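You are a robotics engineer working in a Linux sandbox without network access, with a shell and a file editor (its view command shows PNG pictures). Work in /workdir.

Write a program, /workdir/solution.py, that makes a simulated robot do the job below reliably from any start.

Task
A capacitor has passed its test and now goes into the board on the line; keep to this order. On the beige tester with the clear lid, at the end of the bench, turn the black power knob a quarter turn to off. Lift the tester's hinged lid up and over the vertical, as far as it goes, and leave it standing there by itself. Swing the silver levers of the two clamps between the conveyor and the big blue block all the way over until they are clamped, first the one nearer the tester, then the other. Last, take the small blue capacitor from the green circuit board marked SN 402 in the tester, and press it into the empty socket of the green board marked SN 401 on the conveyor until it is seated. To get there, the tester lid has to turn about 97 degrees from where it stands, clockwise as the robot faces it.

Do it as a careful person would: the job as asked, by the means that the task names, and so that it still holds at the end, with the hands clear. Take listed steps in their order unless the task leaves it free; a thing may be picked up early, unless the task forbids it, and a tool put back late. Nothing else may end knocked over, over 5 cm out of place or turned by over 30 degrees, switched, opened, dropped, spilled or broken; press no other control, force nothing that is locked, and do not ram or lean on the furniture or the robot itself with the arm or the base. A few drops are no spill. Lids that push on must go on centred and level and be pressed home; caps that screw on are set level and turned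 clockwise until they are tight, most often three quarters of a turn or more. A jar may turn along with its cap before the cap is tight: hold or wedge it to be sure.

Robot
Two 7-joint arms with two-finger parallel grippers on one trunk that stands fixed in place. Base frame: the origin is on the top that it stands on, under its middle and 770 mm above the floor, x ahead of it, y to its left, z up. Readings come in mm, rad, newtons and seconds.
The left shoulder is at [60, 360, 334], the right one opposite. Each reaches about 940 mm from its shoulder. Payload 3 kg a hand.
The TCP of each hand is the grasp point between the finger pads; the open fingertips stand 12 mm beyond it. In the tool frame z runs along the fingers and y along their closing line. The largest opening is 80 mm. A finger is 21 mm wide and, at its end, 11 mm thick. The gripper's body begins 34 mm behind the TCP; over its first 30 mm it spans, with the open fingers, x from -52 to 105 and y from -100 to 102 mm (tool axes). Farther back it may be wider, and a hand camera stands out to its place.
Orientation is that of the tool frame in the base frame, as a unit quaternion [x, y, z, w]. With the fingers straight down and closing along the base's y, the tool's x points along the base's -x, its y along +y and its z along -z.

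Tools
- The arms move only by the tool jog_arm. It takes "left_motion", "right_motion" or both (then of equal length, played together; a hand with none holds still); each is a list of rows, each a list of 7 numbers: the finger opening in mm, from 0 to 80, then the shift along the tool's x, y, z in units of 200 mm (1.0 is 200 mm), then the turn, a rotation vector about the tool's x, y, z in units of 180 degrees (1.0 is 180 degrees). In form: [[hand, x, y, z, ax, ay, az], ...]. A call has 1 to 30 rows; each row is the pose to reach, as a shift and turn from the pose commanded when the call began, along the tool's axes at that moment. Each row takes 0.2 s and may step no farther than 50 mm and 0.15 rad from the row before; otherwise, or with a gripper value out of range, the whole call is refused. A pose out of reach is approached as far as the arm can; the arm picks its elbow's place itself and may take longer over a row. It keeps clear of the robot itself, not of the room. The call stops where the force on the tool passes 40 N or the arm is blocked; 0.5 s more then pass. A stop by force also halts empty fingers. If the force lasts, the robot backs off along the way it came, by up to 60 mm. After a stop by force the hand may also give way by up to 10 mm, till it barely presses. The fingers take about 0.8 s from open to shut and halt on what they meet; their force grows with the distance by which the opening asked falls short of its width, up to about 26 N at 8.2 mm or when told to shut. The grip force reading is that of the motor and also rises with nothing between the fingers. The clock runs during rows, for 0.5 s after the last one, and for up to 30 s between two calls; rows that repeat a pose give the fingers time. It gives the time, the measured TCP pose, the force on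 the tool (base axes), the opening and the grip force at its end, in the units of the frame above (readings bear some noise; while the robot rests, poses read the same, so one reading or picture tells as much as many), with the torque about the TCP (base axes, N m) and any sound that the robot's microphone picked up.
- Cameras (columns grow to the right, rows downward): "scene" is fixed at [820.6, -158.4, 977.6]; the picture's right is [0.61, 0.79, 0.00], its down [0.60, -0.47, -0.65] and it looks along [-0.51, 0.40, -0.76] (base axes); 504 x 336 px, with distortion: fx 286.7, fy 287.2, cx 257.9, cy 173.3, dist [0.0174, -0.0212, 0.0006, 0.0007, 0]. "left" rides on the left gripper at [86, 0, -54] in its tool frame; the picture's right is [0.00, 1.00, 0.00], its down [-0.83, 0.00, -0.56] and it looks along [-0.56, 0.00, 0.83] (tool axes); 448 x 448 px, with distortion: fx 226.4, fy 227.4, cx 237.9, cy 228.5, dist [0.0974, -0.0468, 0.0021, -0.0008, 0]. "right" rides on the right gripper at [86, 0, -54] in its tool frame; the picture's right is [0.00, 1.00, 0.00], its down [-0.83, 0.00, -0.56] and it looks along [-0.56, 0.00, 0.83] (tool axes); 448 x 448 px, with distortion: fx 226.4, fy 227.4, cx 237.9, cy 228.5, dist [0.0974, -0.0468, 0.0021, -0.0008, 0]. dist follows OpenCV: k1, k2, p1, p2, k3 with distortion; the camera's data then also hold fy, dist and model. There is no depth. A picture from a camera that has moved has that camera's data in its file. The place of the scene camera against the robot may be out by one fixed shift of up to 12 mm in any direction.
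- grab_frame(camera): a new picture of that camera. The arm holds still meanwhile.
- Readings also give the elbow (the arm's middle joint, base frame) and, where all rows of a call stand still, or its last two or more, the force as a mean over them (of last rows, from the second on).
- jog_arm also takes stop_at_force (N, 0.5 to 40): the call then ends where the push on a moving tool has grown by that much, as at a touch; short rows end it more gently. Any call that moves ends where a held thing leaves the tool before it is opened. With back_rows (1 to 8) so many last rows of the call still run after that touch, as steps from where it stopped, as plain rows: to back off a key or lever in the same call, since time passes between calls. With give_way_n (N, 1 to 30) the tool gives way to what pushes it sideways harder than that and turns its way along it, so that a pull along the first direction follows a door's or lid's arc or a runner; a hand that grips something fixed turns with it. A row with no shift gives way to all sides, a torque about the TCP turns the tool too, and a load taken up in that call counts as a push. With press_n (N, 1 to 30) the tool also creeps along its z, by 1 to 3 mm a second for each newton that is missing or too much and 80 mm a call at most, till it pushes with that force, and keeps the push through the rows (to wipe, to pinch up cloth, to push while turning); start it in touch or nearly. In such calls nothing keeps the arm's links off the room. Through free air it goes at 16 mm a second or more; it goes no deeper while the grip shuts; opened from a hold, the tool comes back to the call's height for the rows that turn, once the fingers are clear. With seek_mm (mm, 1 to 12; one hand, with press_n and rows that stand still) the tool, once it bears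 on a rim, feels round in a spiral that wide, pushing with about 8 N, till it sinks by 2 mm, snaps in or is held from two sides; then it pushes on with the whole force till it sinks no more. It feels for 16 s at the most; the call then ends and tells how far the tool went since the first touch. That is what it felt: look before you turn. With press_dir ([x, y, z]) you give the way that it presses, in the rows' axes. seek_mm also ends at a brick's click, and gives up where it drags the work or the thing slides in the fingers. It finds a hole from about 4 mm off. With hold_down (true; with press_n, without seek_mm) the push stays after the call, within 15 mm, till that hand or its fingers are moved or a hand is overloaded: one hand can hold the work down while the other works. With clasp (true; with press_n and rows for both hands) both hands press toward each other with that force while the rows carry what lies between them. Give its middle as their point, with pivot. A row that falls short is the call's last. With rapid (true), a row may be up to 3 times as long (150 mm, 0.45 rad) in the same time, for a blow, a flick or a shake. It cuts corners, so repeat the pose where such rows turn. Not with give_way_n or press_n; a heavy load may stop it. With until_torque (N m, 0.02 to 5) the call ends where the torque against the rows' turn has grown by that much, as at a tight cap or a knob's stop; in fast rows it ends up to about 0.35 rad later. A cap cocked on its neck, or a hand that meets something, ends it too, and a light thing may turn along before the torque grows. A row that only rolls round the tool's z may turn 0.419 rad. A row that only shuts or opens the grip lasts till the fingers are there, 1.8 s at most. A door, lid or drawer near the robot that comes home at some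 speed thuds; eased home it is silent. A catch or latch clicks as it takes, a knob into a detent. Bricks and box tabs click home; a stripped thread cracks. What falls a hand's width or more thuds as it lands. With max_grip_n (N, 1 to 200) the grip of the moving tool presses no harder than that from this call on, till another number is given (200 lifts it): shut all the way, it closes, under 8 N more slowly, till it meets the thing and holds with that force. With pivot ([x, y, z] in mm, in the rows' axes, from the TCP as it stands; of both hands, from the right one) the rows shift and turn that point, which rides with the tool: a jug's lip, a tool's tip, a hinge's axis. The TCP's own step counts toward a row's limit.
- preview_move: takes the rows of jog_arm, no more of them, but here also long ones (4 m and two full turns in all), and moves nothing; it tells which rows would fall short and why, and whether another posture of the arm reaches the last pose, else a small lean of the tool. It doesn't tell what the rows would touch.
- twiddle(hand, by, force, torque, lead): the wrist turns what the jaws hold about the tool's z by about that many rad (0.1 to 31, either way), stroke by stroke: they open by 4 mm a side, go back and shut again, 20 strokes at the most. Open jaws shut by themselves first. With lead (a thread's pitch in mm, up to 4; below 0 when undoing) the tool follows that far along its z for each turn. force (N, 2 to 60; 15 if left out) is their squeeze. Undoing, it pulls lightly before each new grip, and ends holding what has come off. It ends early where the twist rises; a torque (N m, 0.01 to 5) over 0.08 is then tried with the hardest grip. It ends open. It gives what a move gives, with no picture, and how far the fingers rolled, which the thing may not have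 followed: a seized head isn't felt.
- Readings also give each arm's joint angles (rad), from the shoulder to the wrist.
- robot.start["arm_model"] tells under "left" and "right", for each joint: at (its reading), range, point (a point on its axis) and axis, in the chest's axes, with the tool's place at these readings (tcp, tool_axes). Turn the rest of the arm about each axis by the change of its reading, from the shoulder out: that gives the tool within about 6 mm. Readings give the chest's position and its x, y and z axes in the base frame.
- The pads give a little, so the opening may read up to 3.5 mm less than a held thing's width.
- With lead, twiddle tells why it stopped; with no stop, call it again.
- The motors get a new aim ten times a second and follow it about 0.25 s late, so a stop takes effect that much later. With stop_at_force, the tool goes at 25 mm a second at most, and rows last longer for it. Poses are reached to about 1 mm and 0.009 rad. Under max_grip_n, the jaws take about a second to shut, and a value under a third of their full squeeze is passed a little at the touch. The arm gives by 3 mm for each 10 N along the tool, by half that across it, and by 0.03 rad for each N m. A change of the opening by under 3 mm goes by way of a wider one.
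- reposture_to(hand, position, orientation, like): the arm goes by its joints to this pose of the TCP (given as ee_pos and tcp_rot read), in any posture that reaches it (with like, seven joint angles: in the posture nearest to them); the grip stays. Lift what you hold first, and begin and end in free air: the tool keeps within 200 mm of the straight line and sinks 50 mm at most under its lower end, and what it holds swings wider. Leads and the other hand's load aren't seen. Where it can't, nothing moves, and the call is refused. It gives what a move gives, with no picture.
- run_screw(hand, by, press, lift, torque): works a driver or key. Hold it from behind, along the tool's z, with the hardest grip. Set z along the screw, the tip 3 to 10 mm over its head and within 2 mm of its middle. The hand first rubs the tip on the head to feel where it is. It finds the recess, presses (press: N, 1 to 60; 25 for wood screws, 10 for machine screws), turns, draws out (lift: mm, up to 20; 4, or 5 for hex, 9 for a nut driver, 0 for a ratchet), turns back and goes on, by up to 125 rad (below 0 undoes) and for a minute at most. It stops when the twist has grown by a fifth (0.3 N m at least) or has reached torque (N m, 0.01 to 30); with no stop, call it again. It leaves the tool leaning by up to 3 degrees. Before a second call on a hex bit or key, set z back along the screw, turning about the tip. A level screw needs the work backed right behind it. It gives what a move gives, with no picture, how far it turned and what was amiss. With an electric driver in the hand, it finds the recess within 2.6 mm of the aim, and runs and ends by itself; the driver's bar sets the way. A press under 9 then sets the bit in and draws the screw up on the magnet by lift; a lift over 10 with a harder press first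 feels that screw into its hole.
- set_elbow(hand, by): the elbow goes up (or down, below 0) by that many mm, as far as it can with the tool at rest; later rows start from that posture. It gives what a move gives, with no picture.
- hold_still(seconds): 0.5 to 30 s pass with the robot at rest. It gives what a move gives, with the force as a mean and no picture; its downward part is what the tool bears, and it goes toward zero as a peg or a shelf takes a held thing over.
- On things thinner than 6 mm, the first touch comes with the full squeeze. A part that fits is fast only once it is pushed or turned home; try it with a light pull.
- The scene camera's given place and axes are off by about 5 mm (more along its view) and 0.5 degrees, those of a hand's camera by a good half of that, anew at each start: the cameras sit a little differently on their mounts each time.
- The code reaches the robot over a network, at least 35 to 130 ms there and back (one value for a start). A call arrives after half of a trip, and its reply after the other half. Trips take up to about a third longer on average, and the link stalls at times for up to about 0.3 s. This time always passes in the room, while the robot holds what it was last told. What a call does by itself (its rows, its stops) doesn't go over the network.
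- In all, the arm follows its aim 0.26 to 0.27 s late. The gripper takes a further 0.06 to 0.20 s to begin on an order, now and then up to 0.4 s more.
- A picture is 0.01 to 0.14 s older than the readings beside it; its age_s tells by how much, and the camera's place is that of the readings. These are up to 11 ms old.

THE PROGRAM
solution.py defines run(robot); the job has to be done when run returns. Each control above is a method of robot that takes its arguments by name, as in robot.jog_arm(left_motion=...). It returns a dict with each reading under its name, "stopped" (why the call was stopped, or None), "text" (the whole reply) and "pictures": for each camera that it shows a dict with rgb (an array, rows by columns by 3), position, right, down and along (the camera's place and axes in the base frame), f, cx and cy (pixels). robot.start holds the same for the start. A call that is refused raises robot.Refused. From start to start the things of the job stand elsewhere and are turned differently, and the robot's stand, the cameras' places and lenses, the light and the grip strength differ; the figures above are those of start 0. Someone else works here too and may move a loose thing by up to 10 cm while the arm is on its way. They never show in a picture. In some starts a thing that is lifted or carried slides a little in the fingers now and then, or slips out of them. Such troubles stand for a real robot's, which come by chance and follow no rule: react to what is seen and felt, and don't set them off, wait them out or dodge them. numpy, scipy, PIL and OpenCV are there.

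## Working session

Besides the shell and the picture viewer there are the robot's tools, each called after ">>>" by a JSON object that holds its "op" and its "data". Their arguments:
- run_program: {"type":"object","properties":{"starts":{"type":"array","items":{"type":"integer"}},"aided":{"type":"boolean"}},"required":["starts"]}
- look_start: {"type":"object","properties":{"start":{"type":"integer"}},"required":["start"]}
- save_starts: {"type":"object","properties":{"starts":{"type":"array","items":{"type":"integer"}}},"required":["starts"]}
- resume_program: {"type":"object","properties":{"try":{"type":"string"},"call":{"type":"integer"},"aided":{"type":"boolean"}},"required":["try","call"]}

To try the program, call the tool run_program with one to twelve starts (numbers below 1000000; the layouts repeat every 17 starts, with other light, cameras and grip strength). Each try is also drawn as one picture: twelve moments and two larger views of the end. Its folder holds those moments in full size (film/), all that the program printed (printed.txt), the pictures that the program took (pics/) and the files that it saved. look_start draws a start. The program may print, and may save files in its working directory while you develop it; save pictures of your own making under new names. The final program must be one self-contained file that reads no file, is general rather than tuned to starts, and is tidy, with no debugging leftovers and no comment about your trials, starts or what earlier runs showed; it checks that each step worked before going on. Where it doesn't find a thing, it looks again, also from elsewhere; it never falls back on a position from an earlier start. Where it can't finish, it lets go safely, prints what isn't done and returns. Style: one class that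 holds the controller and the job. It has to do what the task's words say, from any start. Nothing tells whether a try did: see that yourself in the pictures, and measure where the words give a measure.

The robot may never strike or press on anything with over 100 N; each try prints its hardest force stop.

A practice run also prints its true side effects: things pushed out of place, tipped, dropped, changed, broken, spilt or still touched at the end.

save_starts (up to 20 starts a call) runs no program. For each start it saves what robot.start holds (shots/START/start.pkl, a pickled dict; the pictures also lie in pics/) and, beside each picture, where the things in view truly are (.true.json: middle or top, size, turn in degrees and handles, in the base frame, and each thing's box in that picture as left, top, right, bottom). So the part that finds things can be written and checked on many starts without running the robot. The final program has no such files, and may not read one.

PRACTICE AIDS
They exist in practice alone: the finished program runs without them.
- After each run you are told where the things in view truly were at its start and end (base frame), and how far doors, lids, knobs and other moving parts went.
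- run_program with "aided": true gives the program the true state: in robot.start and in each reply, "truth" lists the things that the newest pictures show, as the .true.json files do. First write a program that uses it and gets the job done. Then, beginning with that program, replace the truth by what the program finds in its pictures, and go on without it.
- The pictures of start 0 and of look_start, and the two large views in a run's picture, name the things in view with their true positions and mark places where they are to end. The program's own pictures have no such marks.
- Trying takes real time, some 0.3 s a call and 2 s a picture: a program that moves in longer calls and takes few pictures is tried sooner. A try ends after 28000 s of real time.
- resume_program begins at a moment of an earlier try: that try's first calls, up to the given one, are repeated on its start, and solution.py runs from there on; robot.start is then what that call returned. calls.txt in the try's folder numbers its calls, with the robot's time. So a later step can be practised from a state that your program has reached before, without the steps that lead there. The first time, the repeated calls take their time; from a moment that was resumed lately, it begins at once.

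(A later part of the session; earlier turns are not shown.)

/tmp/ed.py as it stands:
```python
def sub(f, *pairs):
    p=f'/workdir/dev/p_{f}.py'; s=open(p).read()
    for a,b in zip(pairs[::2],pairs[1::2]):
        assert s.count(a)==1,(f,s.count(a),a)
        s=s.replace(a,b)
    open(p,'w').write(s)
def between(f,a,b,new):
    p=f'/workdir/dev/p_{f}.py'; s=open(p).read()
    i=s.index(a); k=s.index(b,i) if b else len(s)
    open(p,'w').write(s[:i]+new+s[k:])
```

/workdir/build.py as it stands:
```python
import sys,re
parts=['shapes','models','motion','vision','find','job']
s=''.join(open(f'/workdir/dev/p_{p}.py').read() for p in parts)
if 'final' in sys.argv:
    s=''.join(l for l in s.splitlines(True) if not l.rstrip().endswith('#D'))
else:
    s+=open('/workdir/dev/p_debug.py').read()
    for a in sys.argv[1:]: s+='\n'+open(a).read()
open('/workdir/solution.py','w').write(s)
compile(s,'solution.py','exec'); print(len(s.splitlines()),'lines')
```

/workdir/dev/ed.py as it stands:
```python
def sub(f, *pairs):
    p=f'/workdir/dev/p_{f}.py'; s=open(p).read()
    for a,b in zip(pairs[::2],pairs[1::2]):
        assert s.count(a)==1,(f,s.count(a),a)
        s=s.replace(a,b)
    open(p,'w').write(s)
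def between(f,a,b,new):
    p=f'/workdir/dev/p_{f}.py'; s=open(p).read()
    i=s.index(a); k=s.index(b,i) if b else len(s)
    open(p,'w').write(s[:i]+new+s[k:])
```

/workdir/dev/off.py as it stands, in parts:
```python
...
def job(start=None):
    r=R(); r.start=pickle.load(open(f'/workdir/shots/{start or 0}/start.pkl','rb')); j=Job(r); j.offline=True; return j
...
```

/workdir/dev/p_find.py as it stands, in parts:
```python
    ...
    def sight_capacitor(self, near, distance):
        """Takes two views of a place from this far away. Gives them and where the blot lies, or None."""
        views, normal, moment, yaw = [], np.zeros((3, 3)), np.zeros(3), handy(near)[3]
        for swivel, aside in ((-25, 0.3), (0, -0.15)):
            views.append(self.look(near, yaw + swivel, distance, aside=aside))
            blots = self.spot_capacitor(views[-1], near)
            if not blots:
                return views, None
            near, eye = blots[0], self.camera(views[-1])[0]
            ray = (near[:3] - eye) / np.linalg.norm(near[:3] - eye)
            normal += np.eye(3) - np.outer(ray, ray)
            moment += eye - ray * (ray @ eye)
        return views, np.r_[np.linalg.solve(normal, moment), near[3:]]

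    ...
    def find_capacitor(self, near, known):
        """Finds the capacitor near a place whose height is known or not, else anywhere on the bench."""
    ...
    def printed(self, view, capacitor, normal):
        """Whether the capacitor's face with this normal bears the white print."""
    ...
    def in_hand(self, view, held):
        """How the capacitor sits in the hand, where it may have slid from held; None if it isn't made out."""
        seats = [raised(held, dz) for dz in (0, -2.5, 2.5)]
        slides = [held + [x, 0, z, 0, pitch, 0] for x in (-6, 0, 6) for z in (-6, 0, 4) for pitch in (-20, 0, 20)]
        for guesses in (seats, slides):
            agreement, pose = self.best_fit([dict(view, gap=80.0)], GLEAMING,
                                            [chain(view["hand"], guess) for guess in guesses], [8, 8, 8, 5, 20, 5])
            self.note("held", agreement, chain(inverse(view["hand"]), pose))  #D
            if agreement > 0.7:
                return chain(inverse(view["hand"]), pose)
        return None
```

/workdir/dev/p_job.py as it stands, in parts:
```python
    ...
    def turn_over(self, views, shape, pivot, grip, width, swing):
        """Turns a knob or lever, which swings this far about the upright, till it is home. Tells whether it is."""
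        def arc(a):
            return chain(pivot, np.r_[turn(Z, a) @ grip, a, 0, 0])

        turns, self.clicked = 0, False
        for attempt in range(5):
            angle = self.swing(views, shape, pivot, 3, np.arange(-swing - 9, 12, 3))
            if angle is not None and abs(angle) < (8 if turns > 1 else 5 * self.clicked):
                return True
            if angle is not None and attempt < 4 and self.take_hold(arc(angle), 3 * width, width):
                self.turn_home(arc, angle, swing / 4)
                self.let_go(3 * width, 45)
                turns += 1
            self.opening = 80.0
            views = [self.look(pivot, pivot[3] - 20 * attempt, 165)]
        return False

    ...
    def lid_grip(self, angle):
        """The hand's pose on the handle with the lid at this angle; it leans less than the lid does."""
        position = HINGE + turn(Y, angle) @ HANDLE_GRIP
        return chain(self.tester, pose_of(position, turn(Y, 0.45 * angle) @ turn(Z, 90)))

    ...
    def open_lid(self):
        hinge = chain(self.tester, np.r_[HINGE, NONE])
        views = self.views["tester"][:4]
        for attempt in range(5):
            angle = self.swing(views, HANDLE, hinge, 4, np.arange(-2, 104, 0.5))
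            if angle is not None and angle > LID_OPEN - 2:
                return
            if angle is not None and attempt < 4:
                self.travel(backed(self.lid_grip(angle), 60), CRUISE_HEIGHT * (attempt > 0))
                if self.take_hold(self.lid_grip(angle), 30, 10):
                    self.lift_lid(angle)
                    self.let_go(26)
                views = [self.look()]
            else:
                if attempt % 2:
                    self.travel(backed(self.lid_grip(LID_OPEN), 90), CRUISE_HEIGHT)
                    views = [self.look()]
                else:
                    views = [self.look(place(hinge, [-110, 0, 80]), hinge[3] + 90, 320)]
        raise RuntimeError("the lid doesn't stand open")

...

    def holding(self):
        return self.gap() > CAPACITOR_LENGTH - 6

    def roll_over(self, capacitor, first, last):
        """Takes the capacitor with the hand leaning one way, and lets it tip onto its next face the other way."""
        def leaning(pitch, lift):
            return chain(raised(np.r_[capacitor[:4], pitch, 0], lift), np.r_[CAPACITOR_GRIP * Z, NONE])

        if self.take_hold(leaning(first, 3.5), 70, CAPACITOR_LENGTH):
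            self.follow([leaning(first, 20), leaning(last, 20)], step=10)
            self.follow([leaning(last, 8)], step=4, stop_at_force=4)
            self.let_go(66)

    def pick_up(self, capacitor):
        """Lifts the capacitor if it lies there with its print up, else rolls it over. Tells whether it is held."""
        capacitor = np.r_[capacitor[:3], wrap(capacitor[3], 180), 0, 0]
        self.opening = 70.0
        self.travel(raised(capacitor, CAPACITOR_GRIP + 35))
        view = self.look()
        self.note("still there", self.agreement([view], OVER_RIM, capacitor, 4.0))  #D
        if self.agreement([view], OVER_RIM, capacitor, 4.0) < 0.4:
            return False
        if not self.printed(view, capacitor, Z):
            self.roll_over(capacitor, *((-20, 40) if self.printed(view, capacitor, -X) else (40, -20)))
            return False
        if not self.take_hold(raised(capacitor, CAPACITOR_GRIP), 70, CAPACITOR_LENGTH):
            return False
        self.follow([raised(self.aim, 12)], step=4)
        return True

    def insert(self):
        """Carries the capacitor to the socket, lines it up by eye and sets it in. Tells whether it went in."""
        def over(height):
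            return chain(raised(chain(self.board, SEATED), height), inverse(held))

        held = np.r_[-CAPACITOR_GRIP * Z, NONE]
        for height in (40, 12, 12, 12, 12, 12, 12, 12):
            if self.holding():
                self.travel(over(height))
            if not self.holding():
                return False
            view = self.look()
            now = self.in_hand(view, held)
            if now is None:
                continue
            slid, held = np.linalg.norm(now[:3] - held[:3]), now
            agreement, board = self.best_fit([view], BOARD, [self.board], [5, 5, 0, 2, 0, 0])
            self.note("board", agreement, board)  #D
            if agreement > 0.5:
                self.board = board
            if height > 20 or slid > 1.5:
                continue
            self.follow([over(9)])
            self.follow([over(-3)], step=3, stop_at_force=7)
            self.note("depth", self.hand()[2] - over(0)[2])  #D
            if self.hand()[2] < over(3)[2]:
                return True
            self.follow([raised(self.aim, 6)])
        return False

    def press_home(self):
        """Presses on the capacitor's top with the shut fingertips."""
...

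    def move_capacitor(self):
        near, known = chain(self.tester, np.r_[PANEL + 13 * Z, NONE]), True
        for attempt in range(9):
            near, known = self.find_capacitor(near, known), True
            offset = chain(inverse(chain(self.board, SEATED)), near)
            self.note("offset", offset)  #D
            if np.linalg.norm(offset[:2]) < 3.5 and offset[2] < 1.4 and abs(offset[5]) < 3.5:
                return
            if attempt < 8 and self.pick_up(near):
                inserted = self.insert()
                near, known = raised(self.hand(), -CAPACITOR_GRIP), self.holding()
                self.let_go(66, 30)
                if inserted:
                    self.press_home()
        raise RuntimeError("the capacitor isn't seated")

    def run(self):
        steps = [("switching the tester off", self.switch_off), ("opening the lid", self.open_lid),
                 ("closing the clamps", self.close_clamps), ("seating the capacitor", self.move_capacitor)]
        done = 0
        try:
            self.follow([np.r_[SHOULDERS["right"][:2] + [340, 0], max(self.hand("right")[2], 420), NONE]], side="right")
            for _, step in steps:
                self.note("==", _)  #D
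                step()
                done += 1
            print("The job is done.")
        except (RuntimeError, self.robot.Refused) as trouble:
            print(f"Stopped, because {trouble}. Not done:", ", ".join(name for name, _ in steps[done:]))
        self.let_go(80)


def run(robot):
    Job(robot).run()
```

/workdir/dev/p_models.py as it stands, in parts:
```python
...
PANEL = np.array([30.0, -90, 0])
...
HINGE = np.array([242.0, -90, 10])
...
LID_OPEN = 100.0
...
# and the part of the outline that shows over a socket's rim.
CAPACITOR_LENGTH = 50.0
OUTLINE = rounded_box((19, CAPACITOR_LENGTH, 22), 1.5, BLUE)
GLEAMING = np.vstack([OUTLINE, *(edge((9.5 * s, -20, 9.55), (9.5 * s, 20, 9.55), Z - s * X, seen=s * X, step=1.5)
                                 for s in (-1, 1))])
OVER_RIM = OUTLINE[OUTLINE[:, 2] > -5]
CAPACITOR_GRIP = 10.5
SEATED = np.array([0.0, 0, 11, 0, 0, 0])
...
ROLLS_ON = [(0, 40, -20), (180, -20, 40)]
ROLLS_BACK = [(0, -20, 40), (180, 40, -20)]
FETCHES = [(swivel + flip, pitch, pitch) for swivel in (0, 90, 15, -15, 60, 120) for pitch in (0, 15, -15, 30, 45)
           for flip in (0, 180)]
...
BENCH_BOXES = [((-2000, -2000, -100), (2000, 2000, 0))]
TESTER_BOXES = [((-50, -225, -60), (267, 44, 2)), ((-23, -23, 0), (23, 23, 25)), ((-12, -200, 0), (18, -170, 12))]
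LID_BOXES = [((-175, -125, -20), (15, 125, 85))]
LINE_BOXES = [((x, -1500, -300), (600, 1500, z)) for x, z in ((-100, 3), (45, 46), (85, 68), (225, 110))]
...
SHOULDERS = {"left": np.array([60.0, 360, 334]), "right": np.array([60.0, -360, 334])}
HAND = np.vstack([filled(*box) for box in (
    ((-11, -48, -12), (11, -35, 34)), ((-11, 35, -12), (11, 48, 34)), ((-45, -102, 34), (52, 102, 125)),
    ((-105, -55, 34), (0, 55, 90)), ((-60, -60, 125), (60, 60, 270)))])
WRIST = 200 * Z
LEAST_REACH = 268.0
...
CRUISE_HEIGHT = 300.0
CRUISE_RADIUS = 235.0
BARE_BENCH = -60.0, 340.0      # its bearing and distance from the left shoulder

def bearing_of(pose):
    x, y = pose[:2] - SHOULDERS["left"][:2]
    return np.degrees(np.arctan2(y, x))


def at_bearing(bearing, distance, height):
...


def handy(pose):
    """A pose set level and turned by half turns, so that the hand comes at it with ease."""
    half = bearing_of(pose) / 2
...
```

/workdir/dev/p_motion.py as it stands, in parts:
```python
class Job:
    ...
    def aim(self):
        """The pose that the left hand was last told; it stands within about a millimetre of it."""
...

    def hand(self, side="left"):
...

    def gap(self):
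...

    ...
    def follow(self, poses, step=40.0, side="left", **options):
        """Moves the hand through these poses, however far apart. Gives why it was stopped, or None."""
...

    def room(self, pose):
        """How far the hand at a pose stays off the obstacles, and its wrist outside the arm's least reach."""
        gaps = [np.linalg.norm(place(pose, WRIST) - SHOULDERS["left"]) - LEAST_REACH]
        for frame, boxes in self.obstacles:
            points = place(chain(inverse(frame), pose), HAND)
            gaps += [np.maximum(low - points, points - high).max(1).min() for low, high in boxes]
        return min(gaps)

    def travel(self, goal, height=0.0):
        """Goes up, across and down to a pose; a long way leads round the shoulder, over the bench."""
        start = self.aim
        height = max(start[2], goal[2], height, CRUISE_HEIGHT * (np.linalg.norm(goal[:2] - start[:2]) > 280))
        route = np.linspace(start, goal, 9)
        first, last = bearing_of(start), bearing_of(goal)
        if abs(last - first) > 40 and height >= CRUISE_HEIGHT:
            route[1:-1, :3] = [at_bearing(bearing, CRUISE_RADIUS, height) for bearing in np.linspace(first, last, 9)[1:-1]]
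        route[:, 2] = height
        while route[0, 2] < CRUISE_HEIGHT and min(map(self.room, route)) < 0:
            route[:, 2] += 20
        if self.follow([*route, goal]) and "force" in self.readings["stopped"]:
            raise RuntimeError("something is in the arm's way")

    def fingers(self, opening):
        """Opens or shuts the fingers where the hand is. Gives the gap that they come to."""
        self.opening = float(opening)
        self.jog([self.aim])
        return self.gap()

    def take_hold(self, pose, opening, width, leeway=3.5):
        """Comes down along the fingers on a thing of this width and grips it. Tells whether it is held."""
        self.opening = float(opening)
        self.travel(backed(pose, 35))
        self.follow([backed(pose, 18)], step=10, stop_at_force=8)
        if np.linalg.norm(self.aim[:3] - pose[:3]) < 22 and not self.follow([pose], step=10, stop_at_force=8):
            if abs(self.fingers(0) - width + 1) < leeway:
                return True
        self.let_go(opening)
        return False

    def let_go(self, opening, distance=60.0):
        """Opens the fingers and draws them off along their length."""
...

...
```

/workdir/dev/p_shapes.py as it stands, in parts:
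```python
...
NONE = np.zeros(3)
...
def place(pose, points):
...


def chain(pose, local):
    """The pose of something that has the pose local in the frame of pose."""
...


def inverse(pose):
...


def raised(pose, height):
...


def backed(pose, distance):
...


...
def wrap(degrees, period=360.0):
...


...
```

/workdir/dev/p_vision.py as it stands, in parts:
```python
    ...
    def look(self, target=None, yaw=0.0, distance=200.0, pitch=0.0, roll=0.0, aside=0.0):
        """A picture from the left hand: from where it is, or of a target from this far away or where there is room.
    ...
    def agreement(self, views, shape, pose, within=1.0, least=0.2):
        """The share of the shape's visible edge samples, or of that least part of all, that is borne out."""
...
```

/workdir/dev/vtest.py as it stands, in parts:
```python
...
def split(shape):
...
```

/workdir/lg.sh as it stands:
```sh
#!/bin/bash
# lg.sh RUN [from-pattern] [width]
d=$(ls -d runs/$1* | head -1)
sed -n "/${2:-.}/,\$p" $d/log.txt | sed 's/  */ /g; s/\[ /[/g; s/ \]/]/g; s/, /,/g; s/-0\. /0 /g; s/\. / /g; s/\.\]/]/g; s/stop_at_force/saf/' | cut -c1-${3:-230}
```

```bash
cd /workdir; ./lg.sh 015_start21 "== seating" 330 | head -24; cat > /tmp/b.py <<'E'
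exec(open('/workdir/dev/ed.py').read())
sub('find','for guesses in (seats, slides):','for guesses, least in ((seats, 0.82), (seats + slides, 0.7)):','''            if agreement > 0.7:
                return chain(inverse(view''','''            if agreement > least:
                return chain(inverse(view''')
between('job','    def holding(self):','    def insert(self):','''    def holding(self):
        """Whether the capacitor is held by its ends."""
        return self.gap() > CAPACITOR_LENGTH - 6

    def choose_grip(self, capacitor, misses):
        """The hand's pose on the capacitor, or None if it has moved since it was measured, and the pitch at which
        to lay it out on the bench, or None if it lies free with its print up and so can go into the socket."""
        grip, ways = raised(capacitor, CAPACITOR_GRIP), ROLLS_ON + FETCHES
        if misses < 2 and self.room(grip) > 0:
            self.opening = 70.0
            self.travel(raised(grip, 35))
            view = self.look()
            self.note("still there", self.agreement([view], OVER_RIM, capacitor, 4.0))  #D
            if self.agreement([view], OVER_RIM, capacitor, 4.0) < 0.4:
                return None, None
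            if self.printed(view, capacitor, Z):
                return grip, None
            if self.printed(view, capacitor, -X):
                ways = ROLLS_BACK + FETCHES
        elif misses < 2:
            ways = FETCHES
        grips = [(backed(np.r_[capacitor[:3] + 3 * Z, wrap(capacitor[3] + swivel), first, 0], CAPACITOR_GRIP), last)
                 for swivel, first, last in ways]
        grips = [(grip, last) for grip, last in grips
                 if abs(grip[3] - bearing_of(grip)) < 150 and min(self.room(grip), self.room(backed(grip, 35))) > 0]
        if not grips:
            raise RuntimeError("the capacitor lies where the hand can't get at it")
        self.note("grips", len(grips), *grips[3 * max(misses - 2, 0) % len(grips)])  #D
        return grips[3 * max(misses - 2, 0) % len(grips)]

    def lay_out(self, pitch):
        """Sets the capacitor down on the bare bench with the hand at this pitch; tilted far, it tips onto its next face."""
        bearing, distance = BARE_BENCH
        spot = np.r_[at_bearing(bearing, distance, 14), bearing + 90 * (not self.holding()), pitch, 0]
        self.travel(raised(spot, 40), self.aim[2] + 20)
        if self.gap() > CAPACITOR_LEAST:
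            self.follow([spot], step=4, stop_at_force=4)

''')
between('job','    def move_capacitor(self):','    def run(self):','''    def seated(self, capacitor):
        offset = chain(inverse(chain(self.board, SEATED)), capacitor)
        self.note("offset", offset)  #D
        return np.linalg.norm(offset[:2]) < 3.5 and offset[2] < 1.4 and abs(offset[5]) < 3.5

    def move_capacitor(self):
        self.obstacles = [(np.zeros(6), BENCH_BOXES), (self.tester, TESTER_BOXES), (self.board, LINE_BOXES),
                          (chain(self.tester, np.r_[HINGE, 0, LID_OPEN, 0]), LID_BOXES)]
        capacitor, misses = self.find_capacitor(chain(self.tester, np.r_[PANEL + 13 * Z, NONE]), True), 0
        for _ in range(14):
            grip, pitch = self.choose_grip(handy(capacitor), misses)
            if grip is None or not self.take_hold(grip, 70, CAPACITOR_LEAST, CAPACITOR_LENGTH + 8):
                capacitor, misses = self.find_capacitor(capacitor, True), misses + 1
                continue
            inserted = False
            if not self.follow([raised(grip, 12)], step=4):
                inserted = self.insert() if pitch is None and self.holding() else self.lay_out(pitch or 0)
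            near, known = backed(self.hand(), -CAPACITOR_GRIP), self.gap() > CAPACITOR_LEAST
            self.let_go(66, 30)
            if inserted:
                self.press_home()
            capacitor, misses = self.find_capacitor(near, known), 0
            if self.seated(capacitor):
                return
        raise RuntimeError("the capacitor isn't seated")

''')
sub('models','CAPACITOR_LENGTH = 50.0\n','CAPACITOR_LENGTH = 50.0\nCAPACITOR_LEAST = 12.0     # a narrower gap between the fingers means that it isn\'t held\n')
sub('motion','''    def take_hold(self, pose, opening, width, leeway=3.5):
        """Comes down along the fingers on a thing of this width and grips it. Tells whether it is held."""''','''    def take_hold(self, pose, opening, least, most):
        """Comes down along the fingers and grips. Tells whether they hold a thing of a width in this range."""''','if abs(self.fingers(0) - width + 1) < leeway:','if least < self.fingers(0) < most:')
sub('job','self.take_hold(arc(angle), 3 * width, width)','self.take_hold(arc(angle), 3 * width, width - 4.5, width + 2.5)','self.take_hold(self.lid_grip(angle), 30, 10)','self.take_hold(self.lid_grip(angle), 30, 5.5, 12.5)')
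E
python3 /tmp/b.py; python3 build.py
cat > t.py <<'E'
exec(open('/workdir/dev/off.py').read())
j=job(0); j.note=lambda *a:None
for dx,dy in ((-50,0),(-50,-50),(0,0)):
    j.tester=np.array([45+dx,800+dy,60,0,0,0.]); j.board=np.array([574+dx,74+dy,157,0,0,0.])
    j.obstacles=[(np.zeros(6), BENCH_BOXES), (j.tester, TESTER_BOXES), (j.board, LINE_BOXES),(chain(j.tester, np.r_[HINGE, 0, LID_OPEN, 0]), LID_BOXES)]
    print(dx,dy,'   rows x, columns y from 720 down to 160 by 40; count of 6 yaws')
    for x in range(400+dx-10,0,-40):
        row=''
        for y in range(720,150,-40):
            on=-45<x-45-dx<262 and -220<y-800-dy<39
            n=0
            for c in range(0,180,30):
                cap=np.array([x,y,72 if on else 10,c,0,0.])
                for s,f,l in FETCHES:
                    g=backed(np.r_[cap[:3]+3*Z,wrap(c+s),f,0],CAPACITOR_GRIP)
                    if abs(g[3]-bearing_of(g))<150 and j.room(g)>0 and j.room(backed(g,35))>0: n+=1; break
            row+=(f'{n:2d}' if n else ' .')+('t' if on else ' ')
        print(f'{x:4d}',row,flush=True)
E
time python3 t.py
```

```text
== seating the capacitor
 t=158.8 l 24 [301.9 613 329.5 -15.5 0.1 -0.2] e [-0.5 0.5 -0.5 0 0.1 -0.2] F [0.2,-0.3,-1.4] T [0.01,-0.01,0.02] g 79.6 0.0 
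 t=162.8 l 15 [43.3 649 174.5 -24.8 -0.2 0.2] e [2.3 0.3 -1.9 0.1 -0.2 0.2] F [0.6,-0.2,-0.3] T [-0.02,-0.03,0.01] g 79.6 0.1 
shot 18
 t=165.2 l 8 [38.4 740.9 182.2 3.7 0 0.2] e [0.3 0.4 0.8 -0.2 0 0.2] F [0.6,1.0,-0.2] T [-0.02,-0.01,0.01] g 79.6 0.1 
shot 19
CAPACITOR 0.87 [0.2 710.79 73.14 3.69 0 -0.38] [-1.54 710.62 84.61 3.13 0 0]
offset [-524.02 636.29 -96.2 3.75 -0.07 -0.44]
 t=168.0 l 7 [1 711.1 119 3.7 0 0.2] e [0.8 0.3 0.4 0 0 0.2] F [-0.7,-0.2,-1.0] T [0.02,0.04,0.01] g 70.4 0.1 
shot 20
still there 1.0
print 0.35
 t=169.8 l 5 [0.9 711.5 118.5 3.7 0 -0.3] e [0.7 0.7 -0.1 0 0 -0.3] F [0.1,-0.8,0.4] T [-0.01,0.0,0.03] g 70.4 0.1 
 t=171.5 l 4 [1.3 710.7 101.4 3.7 0 -0.3] e [1.1 -0.1 -0.2 0 0 -0.3] F [-0.6,0.2,-0.2] T [0.03,-0.01,-0.01] g 70.4 0.0 {'saf': 8} 
 t=173.1 l 4 [0.9 710.8 83.9 3.7 0 -0.3] e [0.7 0 0.3 0 0 -0.3] F [-0.2,-1.3,0.0] T [-0.04,0.04,-0.04] g 70.4 0.0 {'saf': 8} 
 t=174.9 l 1 [0.8 710.6 83.7 3.7 0 -0] e [0.4 -0.2 0 0 0 0.1] F [0.5,0.6,0.1] T [-0.01,-0.01,0.02] g 48.8 37.1 
 t=176.5 l 5 [0.2 711.8 95.6 3.7 0 -0] e [-0.2 1 -0.1 0 0 0.1] F [0.2,-0.5,-1.0] T [0.02,-0.02,-0.01] g 48.8 36.6 
 t=180.4 l 24 [303.4 611 329.7 2.2 0.5 0] e [-105.7 225.7 -0.3 1.2 0.4 -0] F [0.3,-1.3,-0.2] T [0.0,-0.01,-0.02] g 0.1 25.1 stopped in row 17 (left hand): the held thing left the tool; the commanded pose is now the measured one thud 
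 t=181.8 l 1 [302.6 611.5 330.2 2.3 0.5 0.1] e [-0.8 0.5 0.5 0.1 0 0.1] F [0.1,-0.6,0.6] T [-0.01,0.0,0.0] g 65.9 0.0 
 t=183.3 l 4 [302.5 611.6 359.4 2.3 0.5 0.1] e [-1.1 0.6 -0.3 0.1 0 0.1] F [-0.1,0.2,0.1] T [0.0,0.02,0.02] g 65.9 0.2 
 t=185.1 l 6 [270.4 610.8 412 0.3 -0.1 0.2] e [-1.4 -0.2 2.8 0.3 -0.1 0.2] F [0.0,0.3,-0.2] T [-0.03,0.01,0.01] g 80.0 0.0 
shot 21
 t=188.3 l 12 [232.8 575.5 317.8 44.2 0 0.1] e [-0.2 -0.4 -0.8 -0.1 0 0.1] F [-0.2,0.6,-0.1] T [-0.03,-0.01,0.02] g 80.0 0.1 
shot 22
918 lines
-50 0    rows x, columns y from 720 down to 160 by 40; count of 6 yaws
 340  .  .  .  .  .  .  4  6  6  6  6  6  6  6  6 
 300  .  .  .  .  .  5  6  6  6  6  6  6  6  6  6 
 260  .  .  .  .  .  2  6  6  6  6  6  6  6  6  6 
 220  .t .t .t .t .  4  6  6  6  6  6  6  6  6  6 
 180  5t 5t 5t 2t .  .  6  6  6  6  6  6  6  6  6 
 140  6t 6t 6t 6t .  .  5  6  6  6  6  6  6  6  6 
 100  6t 6t 6t 6t .  .  .  4  .  .  2  6  6  6  6 
  60  6t 6t 6t 6t .  .  .  4  .  .  .  6  6  6  6 
  20  6t 6t 6t 6t .  .  .  4  2  .  2  6  6  6  6 
-50 -50    rows x, columns y from 720 down to 160 by 40; count of 6 yaws
 340  .  .  .  .  .  .  .  .  6  6  6  6  6  6  6 
 300  .  .  .  .  .  .  5  5  6  6  6  6  6  6  6 
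 260  .  .  .  .  .  .  .  5  6  6  6  6  6  6  6 
 220  .t .t .t .t .t .  .  5  6  6  6  6  6  6  6 
 180  5t 5t 5t 2t .t .  .  5  6  6  6  6  6  6  6 
 140  6t 6t 6t 6t 6t .  .  4  6  6  6  6  6  6  6 
 100  6t 6t 6t 6t 6t .  .  .  .  .  2  6  6  6  6 
  60  6t 6t 6t 6t 6t .  .  .  .  .  .  6  6  6  6 
  20  6t 6t 6t 6t 6t .  .  .  .  .  2  6  6  6  6 
0 0    rows x, columns y from 720 down to 160 by 40; count of 6 yaws
 390  .  .  .  .  .  .  5  6  6  6  6  6  6  6  6 
 350  .  .  .  .  .  6  6  6  6  6  6  6  6  6  6 
 310  .  .  .  .  .  5  6  6  6  6  6  6  6  6  6 
 270  .t .t .t .t .  6  6  6  6  6  6  6  6  6  6 
 230  5t 5t 5t 2t .  4  6  6  6  6  6  6  6  6  6 
 190  6t 6t 6t 6t .  .  6  6  6  6  6  6  6  6  6 
 150  6t 6t 6t 6t .  .  5  6  6  6  6  6  6  6  6 
 110  6t 6t 6t 6t .  .  4  6  5  .  6  6  6  6  6 
  70  6t 6t 6t 6t .  .  .  4  .  .  .  6  6  6  6 
  30  6t 6t 6t 6t .  .  .  5  .  .  .  6  6  6  6 
real	5m38.707s
user	4m59.582s
sys	0m0.595s
```

```bash
cd /workdir; ls runs/016_start1; python3 - <<'E'
import re
for l in open('runs/016_start1/reach.txt'):
    a=l.split(); t=l.split('##')[-1].strip()
    if a[0] in ('0','85','-85'): print(a[:4], t[:170])
E
```

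```text
calls.txt
film
film.png
log.txt
pics
printed.txt
reach.txt
shot00.pkl
shot01.pkl
solution.py
['0', '20', '0', '150'] left hand would fall short: row 2, 3 (row 2: the arm would meet the robot's body; short by 15.0 mm and 0.0 rad; no clear posture reaches the last pose from here)
['0', '20', '0', '180'] left hand would fall short: row 3 (row 3: the arm would meet the robot's body; short by 289.0 mm and 0.0 rad; no clear posture reaches the last pose from here; it does wi
['0', '20', '0', '210'] left hand would fall short: row 3 (row 3: the arm would meet the robot's body; short by 259.0 mm and 0.0 rad; no clear posture reaches the last pose from here; it does wi
['0', '20', '0', '240'] left hand would fall short: row 3 (row 3: the arm would meet the robot's body; short by 207.0 mm and 0.0 rad; another posture of the arm reaches the last pose)
['0', '20', '0', '270'] every row is in reach
['0', '20', '15', '150'] left hand would fall short: row 3 (row 3: the arm would meet the robot's body; short by 265.0 mm and 0.0 rad; no clear posture reaches the last pose from here; it does wi
['0', '20', '15', '180'] left hand would fall short: row 3 (row 3: the arm would meet the robot's body; short by 218.0 mm and 0.0 rad; no clear posture reaches the last pose from here; it does wi
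['0', '20', '15', '210'] left hand would fall short: row 3 (row 3: the arm would meet the robot's body; short by 158.0 mm and 0.0 rad; another posture of the arm reaches the last pose)
['0', '20', '15', '240'] every row is in reach
['0', '20', '15', '270'] every row is in reach
['0', '20', '30', '150'] left hand would fall short: row 3 (row 3: the arm would meet the robot's body; short by 175.0 mm and 0.0 rad; no clear posture reaches the last pose from here; it does wi
['0', '20', '30', '180'] every row is in reach
['0', '20', '30', '210'] every row is in reach
['0', '20', '30', '240'] every row is in reach
['0', '20', '30', '270'] every row is in reach
['0', '260', '0', '150'] left hand would fall short: row 2, 3 (row 2: the arm would meet the robot's body; short by 15.0 mm and 0.0 rad; no clear posture reaches the last pose from here; it does 
['0', '260', '0', '180'] left hand would fall short: row 3 (row 3: the arm would meet the robot's body; short by 47.0 mm and 0.0 rad; no clear posture reaches the last pose from here; it does wit
['0', '260', '0', '210'] left hand would fall short: row 3 (row 3: the arm would meet the robot's body; short by 19.0 mm and 0.0 rad; no clear posture reaches the last pose from here; it does wit
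['0', '260', '0', '240'] every row is in reach
['0', '260', '0', '270'] every row is in reach
['0', '300', '0', '150'] left hand would fall short: row 2, 3 (row 2: the arm would meet the robot's body; short by 15.0 mm and 0.0 rad; no clear posture reaches the last pose from here; it does 
['0', '300', '0', '180'] left hand would fall short: row 3 (row 3: the arm would meet the robot's body; short by 8.0 mm and 0.0 rad; no clear posture reaches the last pose from here; it does with
['0', '300', '0', '210'] every row is in reach
['0', '300', '0', '240'] every row is in reach
['0', '300', '0', '270'] every row is in reach
['85', '20', '0', '150'] left hand would fall short: row 2, 3 (row 2: the arm would meet the robot's body; short by 11.0 mm and 0.0 rad; no clear posture reaches the last pose from here)
['85', '20', '0', '180'] left hand would fall short: row 3 (row 3: the arm would meet the robot's body; short by 298.0 mm and 0.0 rad; no clear posture reaches the last pose from here; it does wi
['85', '20', '0', '210'] left hand would fall short: row 3 (row 3: the arm would meet the robot's body; short by 254.0 mm and 0.0 rad; another posture of the arm reaches the last pose)
['85', '20', '0', '240'] left hand would fall short: row 3 (row 3: the arm would meet the robot's body; short by 221.0 mm and 0.0 rad; another posture of the arm reaches the last pose)
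['85', '20', '0', '270'] every row is in reach
['85', '20', '15', '150'] left hand would fall short: row 3 (row 3: the arm would meet the robot's body; short by 275.0 mm and 0.0 rad; no clear posture reaches the last pose from here; it does wi
['85', '20', '15', '180'] left hand would fall short: row 3 (row 3: the arm would meet the robot's body; short by 210.0 mm and 0.0 rad; no clear posture reaches the last pose from here; it does wi
['85', '20', '15', '210'] left hand would fall short: row 3 (row 3: the arm would meet the robot's body; short by 138.0 mm and 0.0 rad; another posture of the arm reaches the last pose)
['85', '20', '15', '240'] every row is in reach
['85', '20', '15', '270'] every row is in reach
['85', '20', '30', '150'] left hand would fall short: row 3 (row 3: the arm would meet the robot's body; short by 164.0 mm and 0.0 rad; no clear posture reaches the last pose from here; it does wi
['85', '20', '30', '180'] every row is in reach
['85', '20', '30', '210'] every row is in reach
['85', '20', '30', '240'] every row is in reach
['85', '20', '30', '270'] every row is in reach
['85', '260', '0', '150'] left hand would fall short: row 2, 3 (row 2: the arm would meet the robot's body; short by 11.0 mm and 0.0 rad; no clear posture reaches the last pose from here; it does 
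['85', '260', '0', '180'] left hand would fall short: row 3 (row 3: the arm would meet the robot's body; short by 58.0 mm and 0.0 rad; no clear posture reaches the last pose from here; it does wit
['85', '260', '0', '210'] left hand would fall short: row 3 (row 3: the arm would meet the robot's body; short by 13.0 mm and 0.0 rad; no clear posture reaches the last pose from here; it does wit
['85', '260', '0', '240'] every row is in reach
['85', '260', '0', '270'] every row is in reach
['85', '300', '0', '150'] left hand would fall short: row 2, 3 (row 2: the arm would meet the robot's body; short by 11.0 mm and 0.0 rad; no clear posture reaches the last pose from here; it does 
['85', '300', '0', '180'] left hand would fall short: row 3 (row 3: the arm would meet the robot's body; short by 18.0 mm and 0.0 rad; no clear posture reaches the last pose from here; it does wit
['85', '300', '0', '210'] every row is in reach
['85', '300', '0', '240'] every row is in reach
['85', '300', '0', '270'] every row is in reach
['-85', '20', '0', '150'] left hand would fall short: row 2, 3 (row 2: the arm would meet the robot's body; short by 11.0 mm and 0.0 rad; no clear posture reaches the last pose from here)
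['-85', '20', '0', '180'] left hand would fall short: row 3 (row 3: the arm would meet the robot's body; short by 291.0 mm and 0.0 rad; no clear posture reaches the last pose from here; it does wi
['-85', '20', '0', '210'] left hand would fall short: row 3 (row 3: the arm would meet the robot's body; short by 254.0 mm and 0.0 rad; no clear posture reaches the last pose from here; it does wi
['-85', '20', '0', '240'] left hand would fall short: row 3 (row 3: the arm would meet the robot's body; short by 221.0 mm and 0.0 rad; another posture of the arm reaches the last pose)
['-85', '20', '0', '270'] every row is in reach
['-85', '20', '15', '150'] left hand would fall short: row 3 (row 3: the arm would meet the robot's body; short by 276.0 mm and 0.0 rad; no clear posture reaches the last pose from here; it does wi
['-85', '20', '15', '180'] left hand would fall short: row 3 (row 3: the arm would meet the robot's body; short by 217.0 mm and 0.0 rad; no clear posture reaches the last pose from here; it does wi
['-85', '20', '15', '210'] left hand would fall short: row 3 (row 3: the arm would meet the robot's body; short by 138.0 mm and 0.0 rad; another posture of the arm reaches the last pose)
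['-85', '20', '15', '240'] every row is in reach
['-85', '20', '15', '270'] every row is in reach
['-85', '20', '30', '150'] left hand would fall short: row 3 (row 3: the arm would meet the robot's body; short by 171.0 mm and 0.0 rad; no clear posture reaches the last pose from here; it does wi
['-85', '20', '30', '180'] every row is in reach
['-85', '20', '30', '210'] every row is in reach
['-85', '20', '30', '240'] every row is in reach
['-85', '20', '30', '270'] every row is in reach
['-85', '260', '0', '150'] left hand would fall short: row 2, 3 (row 2: the arm would meet the robot's body; short by 11.0 mm and 0.0 rad; no clear posture reaches the last pose from here; it does 
['-85', '260', '0', '180'] left hand would fall short: row 3 (row 3: the arm would meet the robot's body; short by 52.0 mm and 0.0 rad; no clear posture reaches the last pose from here; it does wit
['-85', '260', '0', '210'] left hand would fall short: row 3 (row 3: the arm would meet the robot's body; short by 13.0 mm and 0.0 rad; no clear posture reaches the last pose from here; it does wit
['-85', '260', '0', '240'] every row is in reach
['-85', '260', '0', '270'] every row is in reach
['-85', '300', '0', '150'] left hand would fall short: row 2, 3 (row 2: the arm would meet the robot's body; short by 11.0 mm and 0.0 rad; no clear posture reaches the last pose from here; it does 
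['-85', '300', '0', '180'] left hand would fall short: row 3 (row 3: the arm would meet the robot's body; short by 12.0 mm and 0.0 rad; no clear posture reaches the last pose from here; it does wit
['-85', '300', '0', '210'] every row is in reach
['-85', '300', '0', '240'] every row is in reach
['-85', '300', '0', '270'] every row is in reach
```

```bash
cd /workdir; ./lg.sh 015_start22 "== seating" 250 | head -8; grep -h "short\|body\|blocked" runs/015*/log.txt runs/014*/log.txt | cut -c1-260 | sed 's/  */ /g' | head -20
```

```text
== seating the capacitor
 t=164.5 l 24 [361.3 540 329.3 -13.7 -0.1 0.2] e [0.7 0.7 -0.7 0.1 -0.1 0.3] F [0.0,-0.1,0.4] T [-0.03,-0.02,0.0] g 80.1 0.0 
 t=169.2 l 17 [91.8 599.6 205 -25.3 0.2 -0.2] e [0.3 0.6 28.6 -0.2 0.2 -0.2] F [0.3,0.3,0.1] T [0.03,-0.02,0.02] g 80.1 0.0 
shot 18
 t=171.8 l 9 [92.2 690.6 180.5 5 -0.1 -0.2] e [-0.4 0 -1 0.1 -0.1 -0.2] F [-1.0,-0.2,0.2] T [0.0,0.0,0.02] g 80.1 0.0 
shot 19
CAPACITOR 0.98 [55.72 660.98 71.28 4.44 0 -1.92] [53.12 660.74 85.46 5.92 0 0]
offset [-519.76 636.4 -96.5 4.51 -0.1 -1.86]
```

```bash
cd /workdir; cat > /tmp/b.py <<'E'
exec(open('/workdir/dev/ed.py').read())
between('motion','    def room(','    def fingers(','''    def room(self, pose):
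        """How far the hand at a pose stays off the obstacles, and its wrist outside the arm's least reach."""
        x, y, z = place(pose, WRIST) - SHOULDERS["left"]
        gaps = [np.linalg.norm([x, y, max(z, 0)]) - LEAST_REACH]
        for frame, boxes in self.obstacles:
            points = place(chain(inverse(frame), pose), HAND)
            gaps += [np.maximum(low - points, points - high).max(1).min() for low, high in boxes]
        return min(gaps)

    def travel(self, goal, height=0.0):
        """Goes up, across and down to a pose; a long way leads round the shoulder, high over the bench."""
        start, bearings = self.aim, [bearing_of(self.aim), bearing_of(goal)]
        route, height = np.array([start, goal]), max(start[2], goal[2], height)
        if np.linalg.norm(goal[:2] - start[:2]) > 280:
            height = max(height, CRUISE_HEIGHT)
            if np.ptp(bearings) > 40:
                route = np.linspace(start, goal, 7)
                route[1:-1, :3] = [at_bearing(bearing, CRUISE_RADIUS, height)
                                   for bearing in np.linspace(*np.clip(bearings, *CRUISE_BEARINGS), 5)]
        route[:, 2] = height
        while route[0, 2] < CRUISE_HEIGHT and min(map(self.room, np.linspace(*route, 7))) < 0:
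            route[:, 2] += 20
            self.note("higher", route[0, 2])  #D
        if self.follow([*route, goal]) and "force" in self.readings["stopped"]:
            raise RuntimeError("something is in the arm's way")

''')
sub('models','CRUISE_RADIUS = 235.0\n','CRUISE_RADIUS = 240.0\nCRUISE_BEARINGS = -45.0, 55.0\n')
sub('find','''        for swivel, aside in ((-25, 0.3), (0, -0.15)):
''','''        outward = 1 if yaw > bearing_of(near) else -1
        for swivel, aside in outward * np.array([(-25, 0.3), (0, -0.15)]):
''')
sub('job','abs(grip[3] - bearing_of(grip)) < 150 and','abs(grip[3] - bearing_of(grip) / 2) < 120 and')
E
python3 /tmp/b.py; python3 build.py; head -5 runs/015_start21/calls.txt; grep -n "" runs/015_start21/calls.txt | sed -n 66,84p | cut -c1-150; grep -n "== seating" -B3 runs/015_start21/log.txt | cut -c1-100;  grep -E "TESTER|BOARD" runs/015_start2[123]/log.txt
```

```text
924 lines
1 3.7 s jog_arm
2 9.6 s jog_arm
3 9.7 s grab_frame
4 12.9 s jog_arm
5 13.0 s grab_frame
66:66 145.6 s jog_arm
67:67 146.6 s jog_arm
68:68 147.6 s jog_arm
69:69 149.6 s jog_arm
70:70 151.2 s jog_arm
71:71 153.0 s jog_arm
72:72 153.1 s grab_frame
73:73 158.8 s jog_arm
74:74 162.8 s jog_arm
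75:75 162.8 s grab_frame
76:76 165.2 s jog_arm
77:77 165.3 s grab_frame
78:78 168.0 s jog_arm
79:79 168.1 s grab_frame
80:80 169.8 s jog_arm
81:81 171.5 s jog_arm
82:82 173.1 s jog_arm
83:83 174.9 s jog_arm
84:84 176.5 s jog_arm
93-  t=153.0 l 6 [655.    0.1 303.   -0.2  -0.1   0. ] e [-1.3  0.4  1.6 -0.2 -0.1  0. ] F [-0.2, 0.
94-shot 17
95-swing -4 -3.94 1.0
96:== seating the capacitor
runs/015_start21/log.txt:TESTER [ -5.08 800.05  61.05   0.05   0.     0.  ] [-1.75  2.38  4.83  0.07 -0.05  0.21] 0.86
runs/015_start21/log.txt:BOARD [523.72  73.92 157.04  -0.05   0.07   0.06] [-1.37  1.73  4.88  0.14  0.03  0.12] 0.94
runs/015_start22/log.txt:TESTER [ 45.72 750.38  61.08  -0.06   0.     0.  ] [ 2.22  1.2  -7.41  0.05 -0.22  0.22] 0.89
runs/015_start22/log.txt:BOARD [574.77  23.98 156.59  -0.08   0.1   -0.06] [ 2.17  0.96 -6.81  0.04 -0.24  0.24] 0.92
runs/015_start23/log.txt:TESTER [ -4.69 798.67  61.14   0.27   0.     0.  ] [ 0.01  3.06 -0.95 -0.17 -0.09  0.02] 0.87
runs/015_start23/log.txt:BOARD [524.39  72.91 157.03   0.05   0.19   0.1 ] [ 0.55  1.66 -0.82  0.01  0.05 -0.23] 0.93
```

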